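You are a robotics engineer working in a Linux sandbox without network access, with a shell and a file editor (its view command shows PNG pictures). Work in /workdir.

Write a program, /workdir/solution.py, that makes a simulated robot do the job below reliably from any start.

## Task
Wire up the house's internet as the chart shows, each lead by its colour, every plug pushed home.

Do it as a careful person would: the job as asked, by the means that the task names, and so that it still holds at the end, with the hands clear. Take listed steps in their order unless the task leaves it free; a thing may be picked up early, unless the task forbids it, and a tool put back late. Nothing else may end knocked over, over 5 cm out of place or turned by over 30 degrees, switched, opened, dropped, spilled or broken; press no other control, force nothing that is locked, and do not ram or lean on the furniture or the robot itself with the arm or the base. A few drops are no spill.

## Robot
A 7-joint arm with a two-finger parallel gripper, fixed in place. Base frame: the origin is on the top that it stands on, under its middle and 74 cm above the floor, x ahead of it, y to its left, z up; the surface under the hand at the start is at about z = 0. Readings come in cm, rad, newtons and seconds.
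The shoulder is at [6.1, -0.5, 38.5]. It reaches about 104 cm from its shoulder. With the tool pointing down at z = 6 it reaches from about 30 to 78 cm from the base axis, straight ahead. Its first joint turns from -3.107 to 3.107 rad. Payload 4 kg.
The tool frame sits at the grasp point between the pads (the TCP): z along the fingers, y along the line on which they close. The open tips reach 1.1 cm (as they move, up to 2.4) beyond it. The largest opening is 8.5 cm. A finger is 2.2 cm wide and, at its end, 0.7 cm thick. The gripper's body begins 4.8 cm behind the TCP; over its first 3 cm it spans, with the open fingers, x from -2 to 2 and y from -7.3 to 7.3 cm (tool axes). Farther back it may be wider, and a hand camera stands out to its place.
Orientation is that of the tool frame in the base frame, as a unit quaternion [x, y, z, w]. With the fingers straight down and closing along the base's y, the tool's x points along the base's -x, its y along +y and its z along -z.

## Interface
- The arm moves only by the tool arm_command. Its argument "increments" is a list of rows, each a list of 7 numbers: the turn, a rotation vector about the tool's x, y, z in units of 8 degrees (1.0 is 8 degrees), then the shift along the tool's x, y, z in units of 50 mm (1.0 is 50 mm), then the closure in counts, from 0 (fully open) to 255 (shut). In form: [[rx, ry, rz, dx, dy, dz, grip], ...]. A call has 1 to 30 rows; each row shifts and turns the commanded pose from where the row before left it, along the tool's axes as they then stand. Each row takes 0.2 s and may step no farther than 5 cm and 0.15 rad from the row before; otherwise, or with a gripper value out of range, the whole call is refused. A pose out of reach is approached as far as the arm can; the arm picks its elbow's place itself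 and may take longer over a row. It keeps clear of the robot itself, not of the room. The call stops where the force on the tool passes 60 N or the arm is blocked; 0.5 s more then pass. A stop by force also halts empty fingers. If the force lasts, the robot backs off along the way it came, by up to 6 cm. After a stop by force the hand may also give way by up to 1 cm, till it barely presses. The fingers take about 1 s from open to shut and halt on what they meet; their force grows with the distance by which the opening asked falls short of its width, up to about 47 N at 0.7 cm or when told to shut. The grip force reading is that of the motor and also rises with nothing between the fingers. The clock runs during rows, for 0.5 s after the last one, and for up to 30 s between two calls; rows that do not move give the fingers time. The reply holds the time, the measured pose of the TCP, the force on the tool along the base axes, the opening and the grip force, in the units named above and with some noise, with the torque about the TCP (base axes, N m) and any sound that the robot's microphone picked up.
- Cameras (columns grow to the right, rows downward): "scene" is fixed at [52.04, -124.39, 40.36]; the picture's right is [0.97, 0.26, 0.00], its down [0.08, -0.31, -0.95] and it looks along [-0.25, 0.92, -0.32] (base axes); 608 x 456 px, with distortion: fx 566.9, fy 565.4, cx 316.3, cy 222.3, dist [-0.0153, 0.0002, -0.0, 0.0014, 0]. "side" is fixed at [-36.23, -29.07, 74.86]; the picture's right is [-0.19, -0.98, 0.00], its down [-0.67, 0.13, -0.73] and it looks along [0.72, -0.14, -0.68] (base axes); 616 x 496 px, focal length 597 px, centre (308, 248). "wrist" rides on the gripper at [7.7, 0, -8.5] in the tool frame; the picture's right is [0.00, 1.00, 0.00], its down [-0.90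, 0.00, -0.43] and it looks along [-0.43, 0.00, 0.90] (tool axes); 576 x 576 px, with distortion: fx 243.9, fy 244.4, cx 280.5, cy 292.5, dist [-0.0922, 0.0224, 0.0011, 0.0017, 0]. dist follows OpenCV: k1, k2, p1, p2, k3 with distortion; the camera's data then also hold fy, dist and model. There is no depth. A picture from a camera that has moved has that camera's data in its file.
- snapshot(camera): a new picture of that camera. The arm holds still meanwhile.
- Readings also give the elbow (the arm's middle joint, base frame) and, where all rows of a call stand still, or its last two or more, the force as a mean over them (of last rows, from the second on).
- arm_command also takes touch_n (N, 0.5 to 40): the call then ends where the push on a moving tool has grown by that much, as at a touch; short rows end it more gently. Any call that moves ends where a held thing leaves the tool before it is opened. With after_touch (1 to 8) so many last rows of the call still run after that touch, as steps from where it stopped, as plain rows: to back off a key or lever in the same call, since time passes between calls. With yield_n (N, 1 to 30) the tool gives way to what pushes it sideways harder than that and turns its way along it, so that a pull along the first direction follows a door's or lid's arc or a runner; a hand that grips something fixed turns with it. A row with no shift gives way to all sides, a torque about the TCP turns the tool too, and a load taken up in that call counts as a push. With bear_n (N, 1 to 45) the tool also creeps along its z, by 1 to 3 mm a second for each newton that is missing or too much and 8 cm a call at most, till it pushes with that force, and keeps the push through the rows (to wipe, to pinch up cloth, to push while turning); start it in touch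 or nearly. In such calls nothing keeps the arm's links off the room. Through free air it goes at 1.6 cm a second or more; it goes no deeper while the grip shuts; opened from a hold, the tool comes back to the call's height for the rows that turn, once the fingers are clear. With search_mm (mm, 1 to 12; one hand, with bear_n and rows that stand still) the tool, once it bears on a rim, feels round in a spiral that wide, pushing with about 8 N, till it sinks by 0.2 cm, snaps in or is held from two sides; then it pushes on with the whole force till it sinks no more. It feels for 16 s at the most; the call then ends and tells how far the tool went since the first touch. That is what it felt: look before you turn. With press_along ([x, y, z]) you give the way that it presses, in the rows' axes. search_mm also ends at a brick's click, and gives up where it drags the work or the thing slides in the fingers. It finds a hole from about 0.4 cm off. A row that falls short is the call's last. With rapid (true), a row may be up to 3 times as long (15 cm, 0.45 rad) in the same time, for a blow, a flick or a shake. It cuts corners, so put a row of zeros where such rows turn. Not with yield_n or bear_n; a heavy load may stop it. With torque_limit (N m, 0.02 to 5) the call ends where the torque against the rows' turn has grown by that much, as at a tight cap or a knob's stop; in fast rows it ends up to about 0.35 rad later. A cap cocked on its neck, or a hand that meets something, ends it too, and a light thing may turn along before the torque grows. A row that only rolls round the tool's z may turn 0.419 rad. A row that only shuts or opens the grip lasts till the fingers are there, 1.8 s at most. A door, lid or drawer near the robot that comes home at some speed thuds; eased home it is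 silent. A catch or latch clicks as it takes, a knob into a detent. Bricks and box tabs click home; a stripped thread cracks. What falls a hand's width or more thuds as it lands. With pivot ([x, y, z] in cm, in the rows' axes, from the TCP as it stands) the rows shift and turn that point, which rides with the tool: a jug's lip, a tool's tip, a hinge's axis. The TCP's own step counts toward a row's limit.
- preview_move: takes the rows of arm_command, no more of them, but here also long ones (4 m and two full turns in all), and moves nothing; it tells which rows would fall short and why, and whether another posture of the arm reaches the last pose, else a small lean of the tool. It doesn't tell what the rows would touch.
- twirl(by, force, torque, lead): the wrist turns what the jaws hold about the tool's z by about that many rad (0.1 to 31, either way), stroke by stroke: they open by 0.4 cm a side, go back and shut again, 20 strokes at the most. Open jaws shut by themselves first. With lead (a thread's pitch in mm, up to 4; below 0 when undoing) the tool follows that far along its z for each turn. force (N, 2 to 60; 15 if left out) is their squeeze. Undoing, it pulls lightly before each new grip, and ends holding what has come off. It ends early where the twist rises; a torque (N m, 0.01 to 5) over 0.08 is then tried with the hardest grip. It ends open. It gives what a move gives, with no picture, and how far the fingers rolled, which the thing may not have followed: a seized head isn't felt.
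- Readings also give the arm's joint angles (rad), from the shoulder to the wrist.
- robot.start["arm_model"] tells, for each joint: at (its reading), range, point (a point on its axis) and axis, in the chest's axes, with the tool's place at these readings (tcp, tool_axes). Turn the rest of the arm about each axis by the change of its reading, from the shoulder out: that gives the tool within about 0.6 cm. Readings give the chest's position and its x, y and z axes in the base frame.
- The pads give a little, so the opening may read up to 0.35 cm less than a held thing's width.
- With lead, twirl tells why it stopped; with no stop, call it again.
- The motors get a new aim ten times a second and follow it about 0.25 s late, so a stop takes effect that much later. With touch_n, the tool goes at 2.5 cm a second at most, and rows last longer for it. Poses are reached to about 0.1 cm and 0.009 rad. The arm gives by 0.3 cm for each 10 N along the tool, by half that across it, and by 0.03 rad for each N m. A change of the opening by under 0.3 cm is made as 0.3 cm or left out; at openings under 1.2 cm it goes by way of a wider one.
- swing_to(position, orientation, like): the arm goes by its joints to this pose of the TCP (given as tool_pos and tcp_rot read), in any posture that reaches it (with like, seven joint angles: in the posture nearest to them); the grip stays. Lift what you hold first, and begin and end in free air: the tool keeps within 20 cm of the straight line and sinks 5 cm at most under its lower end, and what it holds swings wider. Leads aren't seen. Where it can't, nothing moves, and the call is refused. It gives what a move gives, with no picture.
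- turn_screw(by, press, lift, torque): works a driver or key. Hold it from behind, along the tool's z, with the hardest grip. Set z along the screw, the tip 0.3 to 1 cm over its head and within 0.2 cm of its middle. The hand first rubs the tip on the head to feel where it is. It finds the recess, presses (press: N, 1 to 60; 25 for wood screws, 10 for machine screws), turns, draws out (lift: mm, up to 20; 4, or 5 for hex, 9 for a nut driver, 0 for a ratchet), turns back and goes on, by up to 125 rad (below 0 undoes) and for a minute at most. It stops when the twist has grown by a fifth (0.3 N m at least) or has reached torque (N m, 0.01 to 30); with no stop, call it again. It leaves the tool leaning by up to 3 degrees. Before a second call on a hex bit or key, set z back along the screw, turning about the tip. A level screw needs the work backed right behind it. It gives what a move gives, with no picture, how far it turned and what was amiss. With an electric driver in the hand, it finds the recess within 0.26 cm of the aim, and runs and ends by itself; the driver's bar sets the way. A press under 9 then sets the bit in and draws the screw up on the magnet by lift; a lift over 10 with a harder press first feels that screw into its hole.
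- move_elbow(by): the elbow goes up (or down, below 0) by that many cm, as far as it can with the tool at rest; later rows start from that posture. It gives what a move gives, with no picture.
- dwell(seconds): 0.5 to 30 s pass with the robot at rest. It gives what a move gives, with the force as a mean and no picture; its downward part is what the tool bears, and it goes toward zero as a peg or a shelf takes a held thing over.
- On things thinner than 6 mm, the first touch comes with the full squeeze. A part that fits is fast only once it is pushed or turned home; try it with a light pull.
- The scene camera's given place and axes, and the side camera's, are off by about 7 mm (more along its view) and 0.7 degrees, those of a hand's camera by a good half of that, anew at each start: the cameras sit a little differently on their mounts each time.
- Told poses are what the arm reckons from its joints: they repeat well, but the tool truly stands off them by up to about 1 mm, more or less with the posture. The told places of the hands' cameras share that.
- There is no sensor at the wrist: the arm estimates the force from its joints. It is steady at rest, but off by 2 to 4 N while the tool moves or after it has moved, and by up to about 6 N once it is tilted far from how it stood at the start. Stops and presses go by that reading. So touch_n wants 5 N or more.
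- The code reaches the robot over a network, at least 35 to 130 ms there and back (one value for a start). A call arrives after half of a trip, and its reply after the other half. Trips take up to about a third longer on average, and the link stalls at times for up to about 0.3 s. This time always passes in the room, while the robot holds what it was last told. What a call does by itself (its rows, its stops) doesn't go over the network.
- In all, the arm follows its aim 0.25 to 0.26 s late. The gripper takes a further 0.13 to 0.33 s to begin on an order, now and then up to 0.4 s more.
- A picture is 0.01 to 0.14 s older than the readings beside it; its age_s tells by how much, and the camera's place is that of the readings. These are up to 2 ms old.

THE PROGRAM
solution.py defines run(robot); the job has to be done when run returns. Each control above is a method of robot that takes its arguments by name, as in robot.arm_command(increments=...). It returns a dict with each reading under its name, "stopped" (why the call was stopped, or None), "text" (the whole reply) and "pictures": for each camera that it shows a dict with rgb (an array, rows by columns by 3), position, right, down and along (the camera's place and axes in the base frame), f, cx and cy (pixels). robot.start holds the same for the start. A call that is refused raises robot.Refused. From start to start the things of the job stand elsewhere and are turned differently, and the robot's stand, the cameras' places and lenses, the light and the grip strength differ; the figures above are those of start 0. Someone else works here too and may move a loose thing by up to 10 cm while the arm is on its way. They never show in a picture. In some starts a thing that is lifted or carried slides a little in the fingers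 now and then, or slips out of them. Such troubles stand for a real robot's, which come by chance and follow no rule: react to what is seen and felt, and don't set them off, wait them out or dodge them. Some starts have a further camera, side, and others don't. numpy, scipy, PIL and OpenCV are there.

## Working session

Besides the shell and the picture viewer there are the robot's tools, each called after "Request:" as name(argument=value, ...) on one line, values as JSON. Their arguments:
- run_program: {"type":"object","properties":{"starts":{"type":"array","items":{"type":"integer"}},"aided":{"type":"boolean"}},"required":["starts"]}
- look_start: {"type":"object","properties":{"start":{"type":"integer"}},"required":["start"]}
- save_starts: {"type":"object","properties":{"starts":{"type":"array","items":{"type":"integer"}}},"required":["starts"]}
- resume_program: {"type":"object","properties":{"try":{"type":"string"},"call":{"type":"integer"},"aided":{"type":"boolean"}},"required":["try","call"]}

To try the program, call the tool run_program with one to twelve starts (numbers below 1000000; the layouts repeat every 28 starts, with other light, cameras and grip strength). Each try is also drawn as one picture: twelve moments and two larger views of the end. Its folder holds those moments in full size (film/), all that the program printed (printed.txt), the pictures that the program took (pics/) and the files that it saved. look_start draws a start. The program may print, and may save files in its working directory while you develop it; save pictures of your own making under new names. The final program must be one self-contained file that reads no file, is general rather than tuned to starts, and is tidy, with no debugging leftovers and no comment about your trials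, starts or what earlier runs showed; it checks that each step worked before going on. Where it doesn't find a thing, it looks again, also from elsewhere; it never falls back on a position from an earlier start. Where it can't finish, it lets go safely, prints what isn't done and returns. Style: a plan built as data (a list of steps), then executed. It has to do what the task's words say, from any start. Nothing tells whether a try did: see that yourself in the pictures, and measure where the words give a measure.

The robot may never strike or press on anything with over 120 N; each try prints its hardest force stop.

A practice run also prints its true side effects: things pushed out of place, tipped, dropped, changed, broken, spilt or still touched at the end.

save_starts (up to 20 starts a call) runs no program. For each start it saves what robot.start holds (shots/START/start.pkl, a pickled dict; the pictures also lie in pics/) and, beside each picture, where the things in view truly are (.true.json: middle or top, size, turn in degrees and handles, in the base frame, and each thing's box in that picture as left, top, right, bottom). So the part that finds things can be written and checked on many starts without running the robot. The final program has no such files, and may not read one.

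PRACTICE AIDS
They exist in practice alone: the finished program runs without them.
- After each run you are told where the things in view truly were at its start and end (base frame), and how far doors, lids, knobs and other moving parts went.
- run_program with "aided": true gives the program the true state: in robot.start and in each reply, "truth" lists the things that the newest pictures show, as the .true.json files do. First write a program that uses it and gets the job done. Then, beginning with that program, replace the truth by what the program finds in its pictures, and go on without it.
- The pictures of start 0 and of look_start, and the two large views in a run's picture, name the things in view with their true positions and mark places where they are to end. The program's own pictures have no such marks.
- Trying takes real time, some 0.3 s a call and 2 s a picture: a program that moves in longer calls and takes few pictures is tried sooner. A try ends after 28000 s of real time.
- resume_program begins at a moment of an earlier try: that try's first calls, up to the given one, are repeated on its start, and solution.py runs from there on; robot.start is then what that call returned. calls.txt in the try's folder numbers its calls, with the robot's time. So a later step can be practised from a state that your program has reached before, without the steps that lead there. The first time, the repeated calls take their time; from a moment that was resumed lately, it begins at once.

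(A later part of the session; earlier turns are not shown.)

```bash
cd /workdir && cat src/p6_grips.py src/p7_job.py src/p9_plan.py; cat mkbody.py; cat /tmp/b1.py; cat dev_head.py
```

```text
# ------------------------------------------------------------------ choosing a grip

@dataclass(frozen=True, eq=False)
class Grip:
    """A way to hold a lead: the hand's pose in its plug's axes, and the jaws' widths."""
    part: str
    hand: Pose
    width: float
    opening: float
    cost: float
    inserts: bool = False


def make_grip(part, width, opening, forward, tip_z, pitch=0.0, roll=0.0, yaw=0.0, cost=0.0, inserts=False, sink=0.0):
    """A grip with the fingertips so far forward and, with the plug lying flat, so high.

    With sink they reach that much lower, which suits only a plug that is off the table.
    """
    frame = hand_frame(yaw, pitch, roll)
    droop = 1.1 * abs(frame[2, 0]) + (opening / 2 + 0.7) * abs(frame[2, 1])
    rise = max(tip_z, droop + (0.12 if roll == 0 else -0.04)) - PLUG_HEIGHT / 2 - sink
    tips = np.array([forward, -rise * np.tan(np.radians(roll)) * np.cos(np.radians(yaw)), rise])
    return Grip(part, Pose(tips - TIP * frame[:, 2], frame), width, opening, cost, inserts)


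def plug_grips():
    grips = []
    for opening, tight in ((2.7, 0.0), (2.1, 0.1)):
        for pitch in (10, 20, 30, 38):
            for tip_z, high in ((0.4, 0.0), (0.58 + 1.1 * np.sin(np.radians(min(pitch, 20))), 0.05)):
                grips.append(make_grip("body", PLUG_WIDTH, opening, -0.45 + pitch / 150, tip_z, pitch,
                                       cost=tight + high + ((pitch - 10) / 40) ** 2, inserts=True))
    for roll in (0, 8, -8, 14, -14, 18, -18, -21, -23, -25):
        grips.append(make_grip("boot", BOOT_WIDTH, 1.9 if abs(roll) < 10 else 1.45, -2.75, 0.4, roll=roll,
                               cost=1.0 + (roll / 35) ** 2, inserts=True))
    for roll in (0, 14, -14, -18, -21, -23, -25, -27):
        grips.append(make_grip("boot", BOOT_WIDTH, 1.9, -2.75, 0.4, roll=roll,
                               cost=0.9 + (roll / 40) ** 2, inserts=True, sink=0.45))
    for yaw in (0, 180):
        for pitch in (0, 25, -20):
            lean = abs(pitch) / 100
            grips += [make_grip("body", PLUG_WIDTH, 2.4, forward, 0.7, pitch, yaw=yaw, cost=lean)
                      for forward in (-1.8, -0.3, 1.4)]
            grips.append(make_grip("nose", 1.17, 1.8, 2.5, 0.55, pitch, yaw=yaw, cost=0.3 + lean))
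            grips.append(make_grip("boot", BOOT_WIDTH, 1.6, -2.8, 0.3, pitch, yaw=yaw, cost=0.2 + lean))
        grips += [make_grip("boot", BOOT_WIDTH, 1.45, -2.75, 0.4, roll=roll, yaw=yaw, cost=0.5)
                  for roll in (-25, -15, 15, 25)]
    return grips


GRIPS = plug_grips()


def cable_grips(plug, cable):
    """Grips on the cable behind a plug."""
    grips = []
    for i in range(4, len(cable) - 2, 2):
        tips = np.r_[cable[i, :2], max(cable[i, 2] - 0.8, 0.08)]
        for yaw in yaw_of(cable[i - 2] - cable[i + 2]) + np.array([0, 180]):
            hand = Pose(tips + TIP * UP, hand_frame(yaw))
            grips.append(Grip("cable", plug.inverse() @ hand, CABLE_WIDTH, 1.8, 0.5 + 0.02 * i))
    return grips


class Clutter:
    """What pictures from several sides show of other cables and plugs round one plug."""

    def __init__(self, sights, colour, plug, seated):
        self.cable = trace_cable(sights, colour, plug)
        self.seated = seated
        self.layers = []
        for sight in sights:
            nose, body, boot = (ndimage.binary_dilation(hull_mask(sight.view, plug.points(shape)), iterations=2)
                                for shape in (NOSE_SHAPE, BODY_SHAPE, BOOT_SHAPE))
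            hides_below = np.zeros(nose.shape, np.float32)
            for point, pixel in zip(self.cable, sight.view.project(self.cable).round().astype(int).tolist()):
                cv2.circle(hides_below, pixel, 8, point[2] + 0.2, -1)
            hides_below[nose | body | boot] = plug.place[2] + 0.5
            foreign = {"grey": ~nose, colour: hides_below == 0}
            shown = np.dstack([sight.colour[name] * foreign.get(name, 1) for name in COLOURS])
            hides_below[shown.sum(axis=2) + nose * sight.colour["grey"] + sight.fingers + sight.pale > 0.55] = np.inf
            self.layers.append((sight.view, np.pad(shown, ((1, 1), (1, 1), (0, 0))),
                                np.pad(hides_below, 1, constant_values=np.inf)))

    def fill(self, points):
        """How surely each point lies in something: no picture sees past it, and two agree on its colour."""
        closed, votes = True, 0.0
        for view, shown, hides_below in self.layers:
            columns, rows = np.clip(view.project(points).round().astype(int) + 1, 0,
                                    np.array(hides_below.shape[::-1]) - 1).T
            closed = closed & (points[:, 2] < hides_below[rows, columns])
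            votes = votes + shown[rows, columns]
        fill = closed * np.clip(votes.max(axis=1) - 0.8, 0, 1)
        for plug in self.seated:
            fill[np.all(np.abs(plug.local(points)) < [2.6, 0.9, 0.8], axis=1)] = 3.0
        return fill

    def against(self, hand, grip):
        """About how many cables are in the way of the open fingers."""
        across = np.arange(0.1, grip.opening / 2 + 0.9, 0.2)
        local = lattice(np.linspace(-1.1, 1.1, 6), np.r_[-across, across], TIP - np.arange(0.3, 5.0, 0.25))
        weights = np.where(local[:, 2] < TIP - 1.3, 0.5, np.abs(local[:, 1]) > grip.width / 2)
        return float(weights @ self.fill(hand.points(local))) / 25

    def over(self, plug):
        """About how many cables lie or hang over a plug."""
        column = lattice(np.arange(-2.6, 2.8, 0.25), np.linspace(-1.0, 1.0, 7), np.arange(0.45, 4.5, 0.25))
        level = Pose(plug.place, level_frame(yaw_of(plug.frame[:, 0])))
        return float(self.fill(level.points(column)).sum()) / 100


# ------------------------------------------------------------------ looking round

CLEAR_Z = 15.0                  # of the TCP: above the devices
OVERVIEW_STATIONS = (-24, -11, 2, 15, 28, 40)
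CHART_LOOKS = [(along, inward, z) for inward, z in ((-2, 28), (-10, 31), (4, 26)) for along in (5, 11, -2, 18)]
# Directions from a plug to the camera, in the site's axes.
CLOSE_DIRECTIONS = [(0.45, -0.55, 1.0), (0.0, 0.0, 1.0), (-0.45, -0.55, 1.0)]
CLEAR_SCORE = 0.68              # of a plug that shows plainly


@dataclass
class End:
    """A loose end of a lead."""
    colour: str
    socket: tuple       # where it is to go
    plug: Pose
    mate: np.ndarray    # where the lead's other plug is
    shows: bool         # whether the plug was seen, or only the cable that leads to it
    side: int           # -1 for the lead's left end, 1 for its right


def nearest_end(ends, place):
    return min(ends.values(), key=lambda end: np.linalg.norm(end.plug.place - place))


class Lookout:
    """Takes the hand's camera over the table and finds the loose ends of the leads."""

    def __init__(self, arm, site):
        self.arm, self.site = arm, site
        self.seated = {}        # socket: colour
        self.last_seen = {}     # colour: place along the row
        self.overviews = {}     # station: sight, since anything was last touched
        self.phantoms = []      # places where a plug seemed to be, and was not

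    def seated_plugs(self, colour=None):
        return [self.site.seat(socket) for socket, name in self.seated.items() if colour in (None, name)]

    def empty_sockets(self, colour):
        return [socket for socket in self.site.chart[colour] if socket not in self.seated]

    def route(self, goal, floor=5.0):
        """Poses that lead to a goal, straight if that is clear and else over the top."""
        start = self.arm.pose
        direct = [drawn_in(pose) for pose in between(start, goal, 3.0)]
        if all(self.site.admits(pose, self.arm.width, 0.1, floor) for pose in direct):
            return [drawn_in(pose) for pose in between(start, goal, 12.0)]
        up, over = (pose.at_height(max(pose.place[2], CLEAR_Z)) for pose in (start, goal))
        half_turn = turn(UP, (self.site.turn_of(goal) - self.site.turn_of(start)) / 2)
        middle = Pose((up.place + over.place) / 2, half_turn @ start.frame)
        return [drawn_in(pose) for pose in (up, *between(up, middle, 12.0), *between(middle, over, 12.0), goal)]

    def unwind(self, limit):
        """Go high over the table and take up the plain posture, if the arm has drifted far from it."""
        arm = self.arm
        if arm.winding() > limit:
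            log("  unwind", arm.joints)  # DEV
            high = self.site.hand(np.clip(self.site.along(arm.pose.place), -5, 15), -20, 34)
            arm.move(drawn_in(arm.pose.at_height(max(arm.pose.place[2], CLEAR_Z))),
                     drawn_in(Pose(high.place, arm.pose.frame)), within=4.0)
            arm.unwind(high)

    def sight(self):
        return Sight(self.arm.look(), self.arm.pose, max(self.arm.width, 1.0), self.site)

    def sight_from(self, poses):
        """A picture from the first of these poses that the arm can get to, or None."""
        poses = (pose for pose in poses if within_reach(pose, 0.8) and self.site.admits(pose, 3.0, 0.8, 5.5))
        for pose in islice(poses, 6):
            if self.arm.can_follow(*self.route(pose)):
                self.arm.move(*self.route(pose), within=1.0)
                return self.sight()
        return None

    def overview(self, along, inward=-13.0):
        """Add a picture from high above the station next to this place."""
        station = min(OVERVIEW_STATIONS, key=lambda station: abs(station - along)), inward
        if station not in self.overviews:
            self.arm.grip = grip_for(2.7)
            self.unwind(1.0)
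            target = self.site.pose.points([*station, 0])
            sight = self.sight_from(camera_pose(target, self.site.yaw + yaw, 3, roll, 35, 14)
                                    for roll in (0, -15, 15, -30, -40) for yaw in (0, -25))
            if sight:
                self.overviews[station] = sight

    def read_chart(self):
        """The wiring that the chart shows; it looks from more places till two pictures agree."""
        readings = []
        for along, inward, z in CHART_LOOKS:
            sight = self.sight_from(self.site.hand(along, inward - back, z, yaw, pitch)
                                    for pitch in (54, 45) for back in (0, 8) for yaw in (0, -20, 20))
            wiring = sight and wiring_in(sight.view, self.site)
            if wiring and wiring in readings:
                return wiring
            readings.append(wiring)
        raise Trouble("the chart could not be read")

    def close_sights(self, place, directions=CLOSE_DIRECTIONS):
        """Pictures of a place from near, from several directions."""
        poses = [camera_pose(place, self.site.yaw + yaw, pitch, roll, distance, aside)
                 for distance in (19, 22) for yaw in (0, -30, 30, -60) for pitch in (5, 20, 35)
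                 for roll in (0, -12, 12, -25, 25, -40) for aside in (5, 18, 30)]
        cameras = np.array([pose.points(CAMERA) for pose in poses]) - place
        effort = (np.linalg.norm(cameras, axis=1)
                  + [angle_between(pose.frame, hand_frame(self.site.yaw, 5)) / 8 for pose in poses])
        sights = []
        for direction in unit(np.array(directions)) @ self.site.pose.frame.T:
            cost = effort + np.degrees(np.arccos(np.clip(unit(cameras) @ direction, -1, 1)))
            for sight in sights:
                cost += 200 * (unit(cameras) @ unit(sight.view.place - place) > np.cos(np.radians(20)))
            sights += filter(None, [self.sight_from(poses[i] for i in np.argsort(cost) if cost[i] < 150)])
        return sights

    def plugs_in_view(self, colour, least_score):
        """The loose plugs of a colour that the overviews show, the likeliest first."""
        found = spot_plugs(self.overviews.values(), self.site, colour, self.seated_plugs())
        return [plug for score, plug in found if score > least_score
                and all(np.linalg.norm(plug.place - place) > 2.0 for place in self.phantoms)]

    def far_end(self, colour, plug, least_length):
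        """About where a lead's other plug lies, by following the cable from this one; or None."""
        cable = trace_cable(list(self.overviews.values()), colour, plug, CABLE_LENGTH + 2.0)
        log("  traced", len(cable) / 2, self.site.pose.local(cable[-1]))  # DEV
        if np.linalg.norm(np.diff(cable, axis=0), axis=1).sum() < least_length:
            return None
        near = [other for other in self.plugs_in_view(colour, 0.5) if np.linalg.norm(other.place - cable[-1]) < 2.5]
        return near[0] if near else Pose(cable[-1], level_frame(yaw_of(cable[-1] - cable[-5])))

    def loose_ends(self, colour):
        """A lead's loose ends by their sockets; it looks from more places till it has them all."""
        sockets, anchors = self.empty_sockets(colour), self.seated_plugs(colour)
        stations = sorted(OVERVIEW_STATIONS, key=lambda along: abs(along - self.last_seen.get(colour, 0)))
        for count, station in enumerate([(along, inward) for inward in (-13, -26) for along in stations], 1):
            self.overview(*station)
            if count < 2 or not self.overviews:
                continue
            plugs = self.plugs_in_view(colour, CLEAR_SCORE if count < 6 else 0.55)[:len(sockets)]
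            shown = len(plugs)
            if count >= 3 and len(plugs + anchors) == 1:
                plugs += filter(None, [self.far_end(colour, (plugs + anchors)[0], 34.0 if count < 6 else 10.0)])
            if len(plugs) == len(sockets):
                break
        else:
            raise Trouble("its loose plugs are not to be seen")
        first, second = plugs + anchors
        rightness = (first.local(second.place)[1] - second.local(first.place)[1]
                     + 0.3 * (self.site.along(first.place) - self.site.along(second.place)))
        self.last_seen[colour] = np.mean([self.site.along(plug.place) for plug in plugs])
        log("  ends", count, [np.round(self.site.pose.local(p.place)[:2]).tolist() for p in plugs], "" if shown == len(plugs) else "TRACED")  # DEV
        ends = zip(sockets[::-1] if rightness > 0 else sockets, plugs, (second, first))
        return {socket: End(colour, socket, plug, mate.place, i < shown, 2 * self.site.chart[colour].index(socket) - 1)
                for i, (socket, plug, mate) in enumerate(ends)}

    def examine(self, end):
        """Find a plug's exact pose; gives the least opening that fits over it, and the clutter round it."""
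        colour, rough = end.colour, end.plug
        sights = self.close_sights(rough.place)
        nearest = sorted(self.overviews.values(), key=lambda sight: np.linalg.norm(sight.view.place - rough.place))
        sights += nearest[:3 - len(sights)]
        slack = (2.0, 2.0, 1.0, 25, 15, 30)
        plug, share = fit_plug(sights, colour, rough, slack)
        if share < 0.75:
            others = [rough @ Pose(np.zeros(3), level_frame(180)), rough.shifted(1.5 * UP)]
            plug, share = max([(plug, share), *(fit_plug(sights, colour, guess, slack) for guess in others)],
                              key=lambda fit: fit[1])
        if share < 0.6:
            log("  phantom", share)  # DEV
            if end.shows:
                self.phantoms.append(rough.place)
                raise Trouble("the plug is not where it was seen")
            return None, Clutter(sights, colour, rough, self.seated_plugs())
        plug = sharpen_plug(sights, colour, plug, (0.4, 0.4, 0.4, 12, 6, 4))
        yaw, pitch, roll = Rotation.from_matrix(plug.frame).as_euler("ZYX", degrees=True)
        note("examine", colour=colour, place=plug.place, frame=plug.frame, n=len(sights))  # DEV
        log("  plug", self.site.pose.local(plug.place).round(1), np.round([wrap(yaw - self.site.yaw), pitch, roll]), "q", share, vs_truth(self.arm, colour, plug))  # DEV
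        end.plug, end.shows = Pose(plug.place, level_frame(yaw) @ turn([0, 1, 0], pitch)), True
        if plug.place[2] < PLUG_HEIGHT / 2 + 0.12 and abs(pitch) < 2.5:
            end.plug = Pose(np.r_[plug.place[:2], PLUG_HEIGHT / 2], level_frame(yaw))
        opening = PLUG_WIDTH + 0.35 + PLUG_HEIGHT * np.sin(np.radians(np.clip(abs(roll) - 6, 0, 22)))
        return opening, Clutter(sights, colour, plug, self.seated_plugs())

    def crowding(self, end, cable, spots):
        """For poses of a plug on the table, the share of the room round it that other things take."""
        cell, corner = 0.4, np.array([-50.0, -36.0])
        grid = self.site.pose.points(plane_grid(np.r_[corner, 0], cell * heading(90), cell * heading(0),
                                                range(100), range(275)))
        own = np.r_[end.plug.points([(2, 0, 0), (0, 0, 0), (-1.5, 0, 0)]), cable]
        apart = np.linalg.norm(grid[:, :, None, :2] - own[:, :2], axis=3).min(axis=2) > 2.0
        layers = np.ones((5, *apart.shape))
        for sight in self.overviews.values():
            others = sight.fingers + sum(sight.colour[name] for name in COLOURS if name != end.colour)
            unseen = np.linalg.norm((grid - sight.view.place)[..., :2], axis=2) > 26.0
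            for layer, z in zip(layers, (0.3, 1.0, 1.7, 2.4, 3.1)):
                np.minimum(layer, unseen + sight.at(others, grid + z * UP, 1.0)
                           + apart * sight.at(sight.colour[end.colour], grid + z * UP), out=layer)
        patch = lattice(np.arange(-4, 2.6, cell), np.arange(-2.6, 2.7, cell), [0.0])
        cells = (self.site.pose.local([spot.points(patch) for spot in spots])[..., :2] - corner) / cell
        return ndimage.map_coordinates(layers.max(axis=0), np.moveaxis(cells, -1, 0), order=0, cval=1.0).mean(axis=1)


# ------------------------------------------------------------------ the plan

PREPARATION = [(Electrician.survey,), (Electrician.read_chart,)]
RIGHT_END_FIRST = ("grey", "green")
ANCHORED = ("yellow", "blue")


def build_plan(chart):
    """The steps that wire up a chart, each an action with its arguments.

    The right ends of two leads go in first, which keeps these from being dragged about.  A cable
    that lies under another one snags, so the way is cleared before each lead is laid.  The later
    rounds do only what the inspection has found amiss.
    """
    anchoring = [(action, colour, chart[colour][1]) for colour in ANCHORED
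                 for action in (Electrician.uncross, Electrician.make_way, Electrician.connect)]
    wiring = []
    for colour in COLOURS:
        sockets = chart[colour][::-1] if colour in RIGHT_END_FIRST else chart[colour]
        wiring += [(Electrician.make_way, colour, *sockets), (Electrician.connect, colour, *sockets),
                   (Electrician.mend,)]
    return anchoring + 3 * [*wiring, (Electrician.inspect,)]


def perform(job, action, *arguments):
    """Carry out one step; False if it did not work."""
    try:
        action(job, *arguments)
    except job.setbacks as trouble:
        print(f"{action.__name__}: {trouble}")
        log("STEP FAILED", action.__name__, repr(trouble))  # DEV
        return False
    return True


def run(robot):
    robot = Spy(robot)  # DEV
    job = Electrician(robot)
    try:
        if all(perform(job, *step) for step in PREPARATION):
            for step in build_plan(job.chart):
                perform(job, *step)
    except Exception:  # DEV
        import traceback; log("FATAL", traceback.format_exc())  # DEV
    finally:
        job.finish()
        log("END seated", len(job.seated), "snapped", len(job.snapped), job.inspected, "t", robot.last["t"], "snaps", len(_REC["snaps"])); dump()  # DEV
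import pickle,sys
C=pickle.load(open('cases.pkl','rb'))
open('body_x.py','w').write('CASES='+repr(C)+'''
def case_job(robot):
    robot=Spy(robot); job=Electrician(robot); arm=job.arm
    c=min(CASES,key=lambda c:np.abs(np.array(c['pos'])-robot.start['tool_pos']).sum()+abs(c['t']-robot.start['t']))
    job.site=Site({k:Front(BOXES[k],np.array(v[0]),v[1]) for k,v in c['fronts'].items()}); job.site.wood=np.array([0.28,-0.5,180.0])
    job.lookout=Lookout(arm,job.site); job.seated=job.lookout.seated
    arm.mount=np.array(c['mount']); arm.grip=SHUT; job.held=Pose(np.array(c['held'][0]),np.array(c['held'][1]))
    note("site", **fr_state(job.site, arm)); note('case',case=c)
    print(c['d'],c['sock'],c['grip'],c['res'])
    return job,c
'''+open(sys.argv[1]).read())
def run(robot):
    job,c=case_job(robot); arm=job.arm; seat=job.site.seat(c['sock']); inward=seat.frame[:,0]
    touch=(seat@job.held.inverse()).shifted((BODY_FRONT-NOSE_END)*inward)
    for back in (1.6,0.9):
        job.carry(touch.shifted(-back*inward),within=0.04); arm.look()
    job.carry(touch.shifted(-0.6*inward),within=0.04)
    idle=arm.force; nose=touch.local(seat.points([BODY_FRONT,0,0])); s=''
    def rep():
        return ' %.2f/%.0f,%.0f,%.0f'%(seat.local(arm.pose.points(nose))[0]-BODY_FRONT,*((idle-arm.force)@seat.frame))
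    for i in range(6):
        arm.steer(arm.aim.shifted(0.4*inward),step=0.2); s+=rep()
        if (idle-arm.force)@inward>5.5: break
    print(s); arm.look(); base=arm.aim; s=''
    for roll in (-3,-6,-9,-3,3,6,9,0):
        f=turn(inward,roll)@base.frame; g=Pose(base.points(nose)-f@nose,f)
        if not within_reach(g): s+=' r%d:x'%roll; continue
        arm.steer(g,step=0.5); s+=' r%d:'%roll+rep()
    print(s); arm.look(); dump()
# ---- development harness
import pickle as _pk, time as _tm
_LOG = open('log.txt', 'w'); _REC = {'snaps': [], 'notes': [], 'calls': [], 'trace': []}
def _fmt(a): return ' '.join(str(np.round(x, 2).tolist()) if isinstance(x, (np.ndarray, float, np.floating)) else str(x) for x in a)
def log(*a):
    _LOG.write(_fmt(a) + '\n'); _LOG.flush()
def trace(*a): _REC['trace'].append((len(_REC['snaps']), _fmt(a)))
def note(kind, **kw):
    _REC['notes'].append(dict(kind=kind, snap=len(_REC['snaps']), **kw))
_KEYS = ('t','tool_pos','tcp_rot','force','mean force','wrist_torque','width','finger_force','joint angles','elbow','chest position','chest axes',"joints allow a turn about the tool's z of",'stops so far')
class Spy:
    def __init__(s, r, drop_side=False):
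        s._r = r; s.start = dict(r.start); s.Refused = r.Refused; s.truth = r.start.get('truth'); s.n = 0; s.last = r.start; s.seen = set()
        if drop_side: s.start['pictures'] = {k: v for k, v in r.start['pictures'].items() if k != 'side'}
    def __getattr__(s, name):
        f = getattr(s._r, name)
        def g(**kw):
            s.n += 1
            rep = f(**kw)
            if name == 'snapshot':
                s.truth = rep.get('truth')
                _REC['snaps'].append(dict(call=s.n, truth=s.truth, cam=kw['camera'], tool=(s.last['tool_pos'], s.last['tcp_rot']), width=s.last['width'], pic={k: v for k, v in rep['pictures'][kw['camera']].items() if k != 'rgb'}))
            elif name != 'preview_move':
                s.last = rep
                _REC['calls'].append((s.n, name, rep['t'], rep['tool_pos'], rep['tcp_rot'], rep['force'], rep['width'], rep['joint angles'], rep['elbow'], rep['stopped']))
                ex = []
                for l in rep['text'].split('\n'):
                    if l.split(':')[0] in _KEYS or (('hardest' in l or 'leant' in l) and l in s.seen): continue
                    s.seen.add(l); ex.append(l.replace('the force on the tool changed by as much as was asked', 'touch').split('; the commanded')[0][:130])
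                if ex: log('    [%d %s]' % (s.n, name[:4]), ' | '.join(ex))
            elif 'would fall short' in rep: _REC['trace'].append((len(_REC['snaps']), 'preview ' + str(rep['would fall short'])[:300]))
            return rep
        return g
def dump(): _pk.dump(_REC, open('rec.pkl', 'wb'))
def fr_state(site, arm): return dict(fronts={k: (f.foot, f.yaw) for k, f in site.fronts.items()}, mount=arm.mount)

def vs_truth(job, colour, plug):
    ts = [t for t in (job.robot.truth or []) if t['name'] == colour + ' plug']
    if not ts: return ''
    t = min(ts, key=lambda t: np.linalg.norm(t['centre'] - plug.place))
    d = plug.local(t['centre']) - [0.06, 0, 0]; dy = (t['yaw'] + 90 - yaw_of(plug.frame[:, 0]) + 90) % 180 - 90
    if np.abs(d).max() < 0.15 and abs(dy) < 3.5: return 'ok'
    return 'TRUE d=%s yaw%+.0f tilt%d' % (np.round(d, 2).tolist(), dy, t['tilt'])
def dev_held(job, colour):
    job.arm.look(); v = vs_truth(job, colour, job.arm.pose @ job.held)
    if v not in ('ok', ''): log('  held', v)
```

```bash
cd /workdir && cat src/p5_leads.py; sed -n 120,211p src/p2_row.py; cat ins.py mkcases.py
```

```text
# ------------------------------------------------------------------ seeing the leads

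# Tints as log(red / green) and log(blue / green) beside the table's wood.  Each is a line
# through its looks in glare, in plain light, in the table's glow and at a blurred edge.
TINTS = {"wood": [(-0.11, 0.19), (0.03, -0.07), (-0.15, -0.02)],
         "grey": [(-0.28, 0.50), (-0.24, 0.41)],
         "blue": [(-0.45, 0.72), (-0.80, 1.05)],
         "green": [(-0.55, 0.12), (-1.00, -0.08), (-0.60, -0.40), (-0.60, -0.05)],
         "red": [(0.45, 0.35), (0.90, 0.25), (0.65, 0.00)],
         "yellow": [(-0.20, -0.38), (-0.05, -1.20), (0.02, -0.65)]}
PALE_YELLOW = [(-0.20, -0.10), (-0.12, -0.30)]        # only where it is as bright as the wood


def block(rear, front, width, height):
    return np.array([(x, y * width / 2, z * height / 2)
                     for x in (rear, front) for y in (-1, 1) for z in (-1, 1)])


def ring(x, width):
    angles = np.radians(np.arange(0, 360, 30))
    return np.c_[np.full(12, x), width / 2 * np.cos(angles), width / 2 * np.sin(angles)]


BODY_SHAPE = block(BODY_REAR, BODY_FRONT, PLUG_WIDTH - 0.06, PLUG_HEIGHT - 0.06)
NOSE_SHAPE = block(BODY_FRONT, NOSE_END, 1.17, 0.8)
BOOT_SHAPE = np.r_[ring(BODY_REAR, BOOT_WIDTH + 0.05), ring(BOOT_END, 0.66)]
STAND_SHAPE = np.array([(x, y, z) for x in (-14, 16) for y in (-13, 25) for z in (0, 10)], float)
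STUB_SHAPE = np.r_[ring(BOOT_END, CABLE_WIDTH), ring(BOOT_END - 1.0, CABLE_WIDTH)]


def tint_of(view):
    red, green, blue = cv2.split(np.log(cv2.GaussianBlur(view.rgb.astype(np.float32), (0, 0), 0.6) + 6))
    return np.dstack([red - green, blue - green]), np.exp(np.maximum(red, green))


def distance_to_line(points, line):
    line, distances = np.array(line, np.float32), []
    for start, span in zip(line, np.diff(line, axis=0)):
        share = np.clip((points - start) @ span / (span @ span), 0, 1)
        distances.append(np.linalg.norm(points - start - share[..., None] * span, axis=-1))
    return np.min(distances, axis=0)


def hull_mask(view, points):
    mask = np.zeros(view.rgb.shape[:2], np.uint8)
    ahead = points[(points - view.place) @ view.axes[:, 2] > 1.0]
    if len(ahead) > 2:
        cv2.fillConvexPoly(mask, cv2.convexHull(view.project(ahead).round().astype(np.int32)), 1)
    return mask > 0


def finger_shapes(opening):
    """Convex pieces of the two fingers, in the tool frame."""
    outline = hand_outline(opening)
    pieces = []
    for side in (-1, 1):
        own = outline[(outline[:, 1] * side > 0) & (np.abs(outline[:, 0]) < 2)]
        pad = np.array([(x, side * opening / 2, z) for x in (-1.1, 1.1) for z in (TIP, -2.0)])
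        pieces.append(np.r_[own, pad])
    return pieces


class Sight:
    """A hand's picture sorted by colour."""

    def __init__(self, view, hand, opening, site):
        self.view = view
        tint, light = tint_of(view)
        if site.wood is None:
            table = site.pose.points(plane_grid(0, heading(0), heading(90), range(-25, 40), range(-25, -2)))
            site.wood = np.nanmedian(view.sample(np.dstack([tint, light]), table, np.nan), axis=(0, 1))
        tint = tint - site.wood[:2]
        distances = {name: distance_to_line(tint, line) for name, line in TINTS.items()}
        dull = view.rgb[..., 1] < 0.92 * site.wood[2]
        distances["yellow"] = np.minimum(distances["yellow"], distance_to_line(tint, PALE_YELLOW) + dull)
        nearest = np.argmin(list(distances.values()), axis=0)
        masks = {name: nearest == i for i, name in enumerate(TINTS)}
        fingers = np.any([hull_mask(view, hand.points(piece)) for piece in finger_shapes(opening)], axis=0)
        devices = np.any([hull_mask(view, shape) for shape in site.device_shapes()], axis=0)
        rim = ndimage.binary_dilation(masks["blue"], iterations=2)
        pale = devices | hull_mask(view, STAND_SHAPE) | (cv2.blur(view.rgb[..., 1], (3, 3)) > 238)
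        masks["grey"] &= ~rim & ~pale & (light > 0.17 * site.wood[2])

        def soft(mask):
            return cv2.GaussianBlur(mask.astype(np.float32), (0, 0), 0.7)

        self.colour = {name: soft(masks[name] & ~fingers) for name in COLOURS}
        self.fingers, self.devices, self.pale = soft(fingers), soft(devices), soft(pale)

    def others(self, colour):
        """Where the other bright leads show."""
        return np.clip(sum(self.colour[name] for name in COLOURS if name not in (colour, "grey")), 0, 1)

    def hidden(self, colour):
        """Where something else may lie over a lead of this colour, or look like it."""
        return np.clip(self.others(colour) + self.fingers + (self.pale if colour == "grey" else 0), 0, 1)

    def at(self, image, points, outside=0.0):
        points = np.asarray(points)
        flat = points.reshape(-1, 3)
        padded = np.resize(flat, (-(-len(flat) // 256), 256, 3))
        return self.view.sample(image, padded, outside).ravel()[:len(flat)].reshape(points.shape[:-1])


def plug_pattern(yaw, cell):
    """Weights on a patch of the table: positive where a plug with its cable shows, negative round it."""
    steps = np.arange(-round(5 / cell), round(5 / cell) + 1) * cell
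    x, y, _ = np.moveaxis(plane_grid(0, heading(0), heading(90), steps, steps) @ level_frame(yaw), -1, 0)

    def share(rear, front, inner, outer):
        area = (x > rear) & (x < front) & (np.abs(y) >= inner) & (np.abs(y) < outer)
        return area / area.sum()

    pattern = (0.55 * share(BODY_REAR + 0.1, BODY_FRONT - 0.1, 0.3, 0.75)
               + 0.15 * share(BOOT_END, BODY_FRONT, 0, 0.3) + 0.3 * share(-4.4, BOOT_END, 0, 0.25)
               - 0.5 * share(-1.5, 2.5, 1.3, 2.0) - 0.4 * share(-3.6, -2.0, 0.7, 1.3)
               - 0.3 * share(2.9, 4.0, 0, 0.8))
    return pattern.astype(np.float32)


def spot_plugs(sights, site, colour, seated):
    """Loose plugs of one colour on the table, the likeliest first: (score, pose)."""
    cell = 0.2
    along, inward = np.arange(-50, 56, cell), np.arange(-38, 9, cell)
    grid = site.pose.points(plane_grid(0.85 * UP, heading(0), heading(90), along, inward))
    shown, weight = 0.0, 1e-3
    for sight in sights:
        hidden = np.maximum(sight.hidden(colour), sight.devices)
        for plug in seated:
            hidden = np.maximum(hidden, hull_mask(sight.view, plug.points(block(-3.0, NOSE_END, 2.2, 2.0))))
        trust = (1 - sight.view.sample(hidden, grid, 1.0)) / np.linalg.norm(grid - sight.view.place, axis=2) ** 3
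        shown = shown + 3e4 * trust * sight.view.sample(sight.colour[colour], grid)
        weight = weight + 3e4 * trust
    shown = (shown / weight).astype(np.float32)
    yaws = np.arange(0, 360, 10)
    scores = np.array([cv2.filter2D(shown, -1, plug_pattern(yaw, cell)) for yaw in yaws])
    best, found = scores.max(axis=0), []
    best[site.clearance(grid) < 0.5] = 0
    if colour == "grey":
        best[inward > 0] = 0        # the devices' brackets look like grey plugs
    while len(found) < 4 and best.max() > 0.3:
        row, column = np.unravel_index(best.argmax(), best.shape)
        frame = site.pose.frame @ level_frame(yaws[scores[:, row, column].argmax()])
        plug = Pose(np.r_[grid[row, column, :2], PLUG_HEIGHT / 2], frame)
        found.append((float(best[row, column]), plug))
        x, y, _ = np.moveaxis(plug.local(grid), -1, 0)
        best[(np.abs(x) < 3.5) & (np.abs(y) < 1.5)] = 0
    return found


def depth_inside(view, shape, pixels):
    """How many pixels deep these pixels lie in the outline of a convex shape."""
    corners = view.project(shape)
    corners = corners[cv2.convexHull(corners.astype(np.float32), returnPoints=False)[:, 0]]
    edges = np.roll(corners, -1, axis=0) - corners
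    normals = np.c_[-edges[:, 1], edges[:, 0]] / (np.linalg.norm(edges, axis=1, keepdims=True) + 1e-9)
    return (pixels @ normals.T - (corners * normals).sum(axis=1)).min(axis=1)


def fit_plug(sights, colour, guess, slack):
    """The plug's pose whose outline fits the pictures, and the share of its body that shows there.

    slack tells how far it may be from the guess along and about its own axes.
    """
    slack = np.asarray(slack, float)

    def pose_of(x):
        return guess @ Pose(x[:3], Rotation.from_rotvec(np.radians(x[3:6])).as_matrix())

    def patches_round(plug, margin):
        patches = []
        for sight in sights:
            around = plug.points(block(BOOT_END - 0.9, NOSE_END + margin, 1.6 + 2 * margin, 1.4 + margin))
            rows, columns = np.nonzero(hull_mask(sight.view, around))
            own = sight.colour[colour][rows, columns]
            metal = np.maximum(own, sight.colour["grey"][rows, columns])
            patches.append((sight.view, np.c_[columns, rows], own, metal, 1 - sight.hidden(colour)[rows, columns],
                            1 - sight.pale[rows, columns]))
        return patches

    def layers(view, plug, pixels, swell, blur):
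        return [0.5 + 0.5 * np.tanh((depth_inside(view, plug.points(shape), pixels) + swell) / blur)
                for shape in (BODY_SHAPE, BOOT_SHAPE, STUB_SHAPE, NOSE_SHAPE)]

    def errors(x, patches, blur):
        plug, parts = pose_of(x), [2 * x[:6] / slack, [2 * x[6] / 0.4]]
        for view, pixels, own, metal, known, plain in patches:
            body, boot, stub, nose = layers(view, plug, pixels, x[6], blur)
            painted = np.maximum(np.maximum(body, boot), stub)
            nose = nose * (1 - painted)
            parts.append(known * (painted - own) * (1 - nose if colour == "grey" else 1))
            parts.append(0.4 * known * plain * (painted + nose - metal))
        return np.concatenate(parts)

    x = np.zeros(7)
    for margin, blur in ((1.2, 3.0), (0.6, 1.0)):
        patches = patches_round(pose_of(x), margin)
        x = least_squares(errors, x, args=(patches, blur), x_scale=[0.1] * 3 + [2.0] * 3 + [0.5],
                          ftol=1e-4, max_nfev=25).x
    plug, shared, either = pose_of(x), 0.0, 1e-6
    for view, pixels, own, _, known, _ in patches:
        body, boot, stub, nose = layers(view, plug, pixels, x[6], 1.0)
        painted = np.maximum(np.maximum(body, boot), stub)
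        known = known * (1 - nose * (1 - painted))
        shared += (known * np.minimum(painted, own)).sum()
        either += (known * np.maximum(painted, own)).sum()
    return plug, shared / either


def top_edges():
    """The edges round the upper face of the body and of the nose, in halves."""
    def halves(*corners):
        return [(start + (end - start) * a, start + (end - start) * b)
                for start, end in zip(np.array(corners), np.array(corners[1:]))
                for a, b in ((0.1, 0.5), (0.5, 0.9))]

    y, z = PLUG_WIDTH / 2 - 0.04, PLUG_HEIGHT / 2 - 0.03
    rear, front = BODY_REAR + 0.04, BODY_FRONT - 0.03
    body = halves((rear, y, z), (front, y, z), (front, -y, z), (rear, -y, z), (rear, y, z))
    nose = halves((1.7, 0.57, 0.38), (2.5, 0.57, 0.38), (2.5, -0.57, 0.38), (1.7, -0.57, 0.38))
    return np.array(body + nose)


def sharpen_plug(sights, colour, guess, slack):
    """Refine a plug's pose on the sharp edges of its upper faces."""
    edges, slack = top_edges(), np.asarray(slack, float)
    steps = np.arange(-5, 5.01, 0.25)
    layers = [(sight, np.sqrt(sight.view.rgb.astype(np.float32)), sight.others(colour)) for sight in sights]

    def pose_of(x):
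        return guess @ Pose(x[:3], Rotation.from_rotvec(np.radians(x[3:6])).as_matrix())

    def edge_marks(sight, image, covered, plug, spread):
        ends = sight.view.project(plug.points(edges))
        normals = unit(ends[:, 1] - ends[:, 0])[:, ::-1] * [1, -1]
        line = ends[:, :1] + (ends[:, 1:] - ends[:, :1]) * np.linspace(0, 1, 8)[:, None]
        grid = (line[:, :, None] + steps[:, None] * normals[:, None, None]).astype(np.float32)
        grid = grid.reshape(-1, len(steps), 2)
        profiles = cv2.remap(image, grid, None, cv2.INTER_CUBIC).reshape(len(edges), 8, len(steps), 3)
        slope = ndimage.gaussian_filter1d(profiles.mean(axis=1), 2.0, axis=1, order=1)
        strength = np.linalg.norm(slope, axis=2) * 4
        best = np.argmax(strength * np.exp(-0.5 * (steps / spread) ** 2), axis=1)
        for _ in range(4):
            near = np.clip(best[:, None] + [-1, 0, 1], 0, len(steps) - 1)
            best = near[np.arange(len(edges)), np.take_along_axis(strength, near, 1).argmax(axis=1)]
        weights = np.clip(strength[np.arange(len(edges)), best] / 0.8, 0, 1)
        weights *= 1 - sight.at(covered, plug.points(edges.mean(axis=1)), 1.0)
        return sight.view, ends.mean(axis=1) + steps[best, None] * normals, normals, weights

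    def errors(x, marks):
        middles = pose_of(x).points(edges.mean(axis=1))
        return np.concatenate([0.3 * x / slack, *[
            weights * ((view.project(middles) - pixels) * normals).sum(axis=1)
            for view, pixels, normals, weights in marks]])

    x = np.zeros(6)
    for spread in (2.5, 1.5, 1.0):
        marks = [edge_marks(*layer, pose_of(x), spread) for layer in layers]
        x = least_squares(errors, x, args=(marks,), loss="cauchy", f_scale=0.5, x_scale=slack).x
    return pose_of(x)


def top_fit(sight, colour, seat, gaps):
    """How well the ends and the colour of a plug's top fit a picture, if it stands out by these gaps."""
    image = cv2.GaussianBlur(np.sqrt(sight.view.rgb.astype(np.float32)), (0, 0), 0.7)
    way = unit(np.diff(sight.view.project(seat.points([[0, 0, 0], [1, 0, 0]])), axis=0)[0])
    slope = np.linalg.norm(cv2.Sobel(image, -1, 1, 0, scale=way[0] / 8)
                           + cv2.Sobel(image, -1, 0, 1, scale=way[1] / 8), axis=2)

    def mean_at(values, xs):
        top = np.array([(x, y, PLUG_HEIGHT / 2 - 0.03) for x in xs for y in (-0.3, -0.1, 0.1, 0.3)])
        return sight.at(values, seat.points(top - gaps[:, None, None] * [1, 0, 0])).mean(axis=1)

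    rear, front = (np.tanh(mean_at(slope, [x]) / 0.6) for x in (BODY_REAR + 0.04, BODY_FRONT - 0.03))
    own = np.maximum(sight.colour[colour], sight.pale) if colour == "grey" else sight.colour[colour]
    beyond = 0.0 if colour == "grey" else mean_at(own, [BODY_FRONT + 0.2, BODY_FRONT + 0.4])
    return rear + front + 2 * mean_at(own, np.linspace(BODY_REAR, BODY_FRONT - 0.2, 6)) - beyond


def seat_gap(sights, colour, seat):
    """How far a plug stands out from being home in its socket, or None if it is not there."""
    gaps = np.arange(-0.1, 1.3, 0.04)
    fits = [top_fit(sight, colour, seat, gaps) for sight in sights]
    gap = gaps[np.argmax(np.mean(fits, axis=0) - 0.1 * np.abs(gaps))]
    spine = seat.points([(x - gap, 0, 0.2) for x in np.linspace(BOOT_END - 0.5, BODY_FRONT - 0.5, 20)])
    own = np.array([sight.at(sight.colour[colour], spine) for sight in sights])
    known = 1 - np.array([sight.at(sight.hidden(colour), spine, 1.0) for sight in sights])
    return float(gap) if (own * known).sum() > (0.6 if colour == "grey" else 0.4) * known.sum() else None


def trace_cable(sights, colour, plug, length=16.0, step=0.5):
    """Points along a plug's cable from its boot on, as far as the pictures show it."""
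    images = [(sight, np.maximum(cv2.GaussianBlur(sight.colour[colour], (0, 0), 1.2),
                                 0.45 * sight.hidden(colour))) for sight in sights]
    bends = np.array([(side, up) for side in np.linspace(-0.24, 0.24, 7) for up in (-0.1, 0.0, 0.1)])
    offsets = lattice([0.0], np.linspace(-0.6, 0.6, 7), np.linspace(-0.6, 0.6, 3))
    paths = plug.points(offsets + [BOOT_END, 0, 0])[:, None]
    ways = np.tile(-plug.frame[:, 0], (len(paths), 1))
    totals, marks = -2.0 * np.sum(offsets ** 2, axis=1), np.zeros((len(paths), 0))
    for _ in range(round(length / step)):
        sides = unit(np.cross(UP, ways))
        onward = unit(ways[:, None] + bends[:, :1] * sides[:, None] + bends[:, 1:] * UP).reshape(-1, 3)
        parent = np.repeat(np.arange(len(ways)), len(bends))
        ends = paths[parent, -1] + step * onward
        ends[:, 2] = np.clip(ends[:, 2], CABLE_WIDTH / 2, 9.0)
        onward = unit(ends - paths[parent, -1])
        shown = np.average([sight.at(image, ends, 0.45) for sight, image in images], axis=0,
                           weights=[np.linalg.norm(ends - sight.view.place, axis=1) ** -4 for sight in sights])
        scores = totals[parent] + shown - 2.5 * np.sum((onward - ways[parent]) ** 2, axis=1)
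        order = np.argsort(-scores)
        _, distinct = np.unique(np.c_[ends * 8, onward * 8][order].round(), axis=0, return_index=True)
        kept = order[np.sort(distinct)[:120]]
        paths = np.concatenate([paths[parent[kept]], ends[kept, None]], axis=1)
        ways, totals, marks = onward[kept], scores[kept], np.c_[marks[parent[kept]], shown[kept]]
    return paths[0, :np.argmax(np.cumsum(np.r_[0, marks[0] - 0.55])) + 1]




def row_at(foot, yaw):
    return {name: Front(box, foot + box.place * heading(yaw - 90), yaw) for name, box in BOXES.items()}


def find_row(view):
    """About where a picture from afar shows the row: the router's foot and yaw, or None."""
    for guess in row_guesses(view):
        fronts = [match_front(view, front, 5.0, 6.0, 0.2) for front in row_at(*guess).values()]
        fronts = [front for front in fronts if front.match > 0.48]
        if len(fronts) >= 2:
            line = fronts[-1].foot - fronts[0].foot
            if abs(np.linalg.norm(line) - (fronts[-1].box.place - fronts[0].box.place)) < 2.0:
                feet = [front.foot - front.box.place * unit(line) for front in fronts]
                return np.mean(feet, axis=0), yaw_of(line) + 90
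    return None


def place_row(view, guess):
    """The router's foot and yaw from a near picture of all three devices, or None.

    The row's length tells its distance better than the camera's tilt does.
    """
    fronts = [match_front(view, front, 9.0, 6.0, 0.2) for front in row_at(*guess).values()]
    line = fronts[-1].foot - fronts[0].foot
    scale = (fronts[-1].box.place - fronts[0].box.place) / np.linalg.norm(line)
    feet = [view.place + scale * (front.foot - view.place) - front.box.place * unit(line) for front in fronts]
    if min(front.match for front in fronts) < 0.4 or abs(scale - 1) > 0.1 or np.ptp(feet, axis=0).max() > 1.0:
        return None
    return np.mean(feet, axis=0) * [1, 1, 0], yaw_of(line) + 90


def socket_drawing(dark, cell):
    def rectangle(width, height):
        across = np.clip((width / 2 - np.abs(np.arange(-38, 39) * cell)) / cell + 0.5, 0, 1)
        down = np.clip((height / 2 - np.abs(np.arange(-33, 34) * cell)) / cell + 0.5, 0, 1)
        return np.outer(down, across).astype(np.float32)

    drawing = rectangle(1.46, 1.08) - 1.2 * rectangle(1.3, 0.92) if dark else -rectangle(1.35, 0.97)
    return cv2.GaussianBlur(drawing, (0, 0), 1.6)


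def sight_sockets(view, front, reach):
    """The empty sockets that a close picture shows: label to place on the device's front."""
    cell = 0.025
    drawing = socket_drawing(front.box.dark, cell)
    grey = view.rgb.astype(np.float32).mean(2)
    slack = round(reach / cell)
    columns, rows = ((np.arange(n + 2 * slack) - (n - 1) / 2 - slack) * cell for n in drawing.shape[::-1])
    seen = {}
    for label in front.box.sockets:
        socket = front.socket(label)
        sight = socket - view.place
        pixel = view.project(socket)
        if (np.linalg.norm(sight) > 28 or unit(sight) @ front.inward < 0.4
                or not np.all((pixel > 25) & (pixel < np.array(grey.shape[::-1]) - 25))):
            continue
        patch = view.sample(grey, plane_grid(socket, front.right, -UP, columns, rows))
        match, x, y = peak(cv2.matchTemplate(patch, drawing, cv2.TM_CCOEFF_NORMED))
        if match > (0.55 if front.box.dark else 0.9) and 0 < min(x, y) and max(x, y) < 2 * slack:
            seen[label] = socket + (x - slack) * cell * front.right - (y - slack) * cell * UP
    return seen


def adjust(views, fronts, mount, reach):
    """Fit the devices' places and the hand camera's mounting to many views; also lists the sockets seen."""
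    sightings = [(view, name, label, view.remount(mount).project(place))
                 for view in views for name, front in fronts.items()
                 for label, place in sight_sockets(view.remount(mount), front, reach).items()]

    def unpack(x):
        return {name: Front(front.box, np.array([x[7 + 3 * i], x[8 + 3 * i], x[6]]), x[9 + 3 * i])
                for i, (name, front) in enumerate(fronts.items())}

    def errors(x):
        row = unpack(x)
        for view in views:
            view.remount(x[:6])
        line = yaw_of(row["rooms"].foot - row["modem"].foot) + 90
        misses = [view.project(row[name].socket(label)) - pixel for view, name, label, pixel in sightings]
        beliefs = [x[:3] / 0.4, x[3:6] / 0.008, [x[6] / 0.05],
                   [wrap(front.yaw - line) / 0.15 for front in row.values()],
                   *[(row[name].foot - front.foot)[:2] / 3.0 for name, front in fronts.items()]]
        return np.concatenate([*misses, 0.3 * np.concatenate(beliefs)])

    start = np.r_[mount, 0.0, np.ravel([[*front.foot[:2], front.yaw] for front in fronts.values()])]
    fit = least_squares(errors, start, loss="soft_l1", f_scale=0.4, x_scale="jac")
    misses = np.linalg.norm(errors(fit.x)[:2 * len(sightings)].reshape(-1, 2), axis=1)
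    seen = [(name, label) for miss, (_, name, label, _) in zip(misses, sightings) if miss < 1.0]
    return unpack(fit.x), fit.x[:6], seen

from ds import *
import re
def insertions(d):
    """one record per attempt that reached insert()"""
    r=Run(d); t=open(d+'/log.txt').read()
    blocks=re.split(r'\n(?=(?:grey|blue|red|green|yellow) t \d+)',t)[1:]
    heads=[re.match(r'(\w+) t \d+ snap (\d+) call (\d+)',b) for b in blocks]
    out=[]
    for k,(b,h) in enumerate(zip(blocks,heads)):
        s0,c0=int(h.group(2)),int(h.group(3)); s1=int(heads[k+1].group(2)) if k+1<len(heads) else len(r.snaps); c1=int(heads[k+1].group(3)) if k+1<len(heads) else 10**6
        g=re.search(r'grip (\d+) (\w+) in',b)
        if not g: continue
        tr=[(n,x) for n,x in r.rec['trace'] if s0<n<=s1 and x.startswith('push')]
        if not tr: continue
        snap=tr[0][0]-1
        ex=[n for n in r.of('examine') if s0<=n['snap']<=snap][-1]
        lab=re.search(r'for (\w+)',b).group(1); sock=[(n,lab) for n,bx in BOXES.items() if lab in bx.sockets][0]
        pr=re.search(r'probe (\S+) (\S+)',b); sn=re.search(r'\[(\d+) arm_\][^\n]*heard: snap',b)
        out.append(dict(run=r,d=d,colour=h.group(1),sock=sock,grip=int(g.group(1)),part=g.group(2),snap=snap,fail='does not go in' in b,probe=pr and (float(pr.group(1)),float(pr.group(2))),
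            snapcall=sn and int(sn.group(1)),roll=ypr(Pose(ex['place'],ex['frame']))[2],ex=ex,block=b,secure='secure' in b.split('inspect')[0]))
    return out
from ins import *
A=sum([insertions(d) for d in sorted(glob.glob('runs/031_*')+glob.glob('runs/030_*')+glob.glob('runs/028_*'))],[])
out=[]
for a in A:
    if not (a['fail'] or a['probe'] or a['secure'] or a['part']=='boot'): continue
    r=a['run']; s=r.snaps[a['snap']]; call=s['call']-1
    calls=[c for c in r.rec['calls'] if c[0]<=call]
    c0=r.snaps[a['snap']-1]['call']
    seq=[c for c in calls if c[0]>c0]
    shut=next(c for p,c in zip(seq,seq[1:]) if p[6]-c[6]>0.2)
    hand=Pose(np.array(shut[3],float),Rotation.from_quat(shut[4]).as_matrix())
    p=Pose(a['ex']['place'],a['ex']['frame']); yaw,pitch,roll=Rotation.from_matrix(p.frame).as_euler('ZYX',degrees=True)
    plug=Pose(p.place,level_frame(yaw)@turn([0,1,0],pitch))
    if p.place[2]<0.82 and abs(pitch)<2.5: plug=Pose(np.r_[p.place[:2],0.7],level_frame(yaw))
    held=hand.inverse()@plug
    if a['part']=='body': held=Pose(held.place*[1,0,1],GRIPS[a['grip']].hand.frame.T)
    r.sight(12)
    out.append(dict(d=a['d'][5:],call=call,t=calls[-1][2],pos=list(calls[-1][3]),colour=a['colour'],sock=a['sock'],part=a['part'],grip=a['grip'],snap=a['snap'],roll=float(roll),
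        res='FAIL' if a['fail'] else 'probe' if a['probe'] else 'secure' if a['secure'] else 'ok',
        held=(held.place.tolist(),held.frame.tolist()),mount=r.mount.tolist(),fronts={k:(np.array(f.foot).tolist(),float(f.yaw)) for k,f in r.site.fronts.items()}))
pickle.dump(out,open('cases.pkl','wb'))
for c in out:
    if c['res']!='ok' and c['part']=='boot' or c['res']=='FAIL': print(c['d'],c['call'],c['colour'],c['sock'][1],c['part'],c['grip'],c['res'],round(c['roll']))
```

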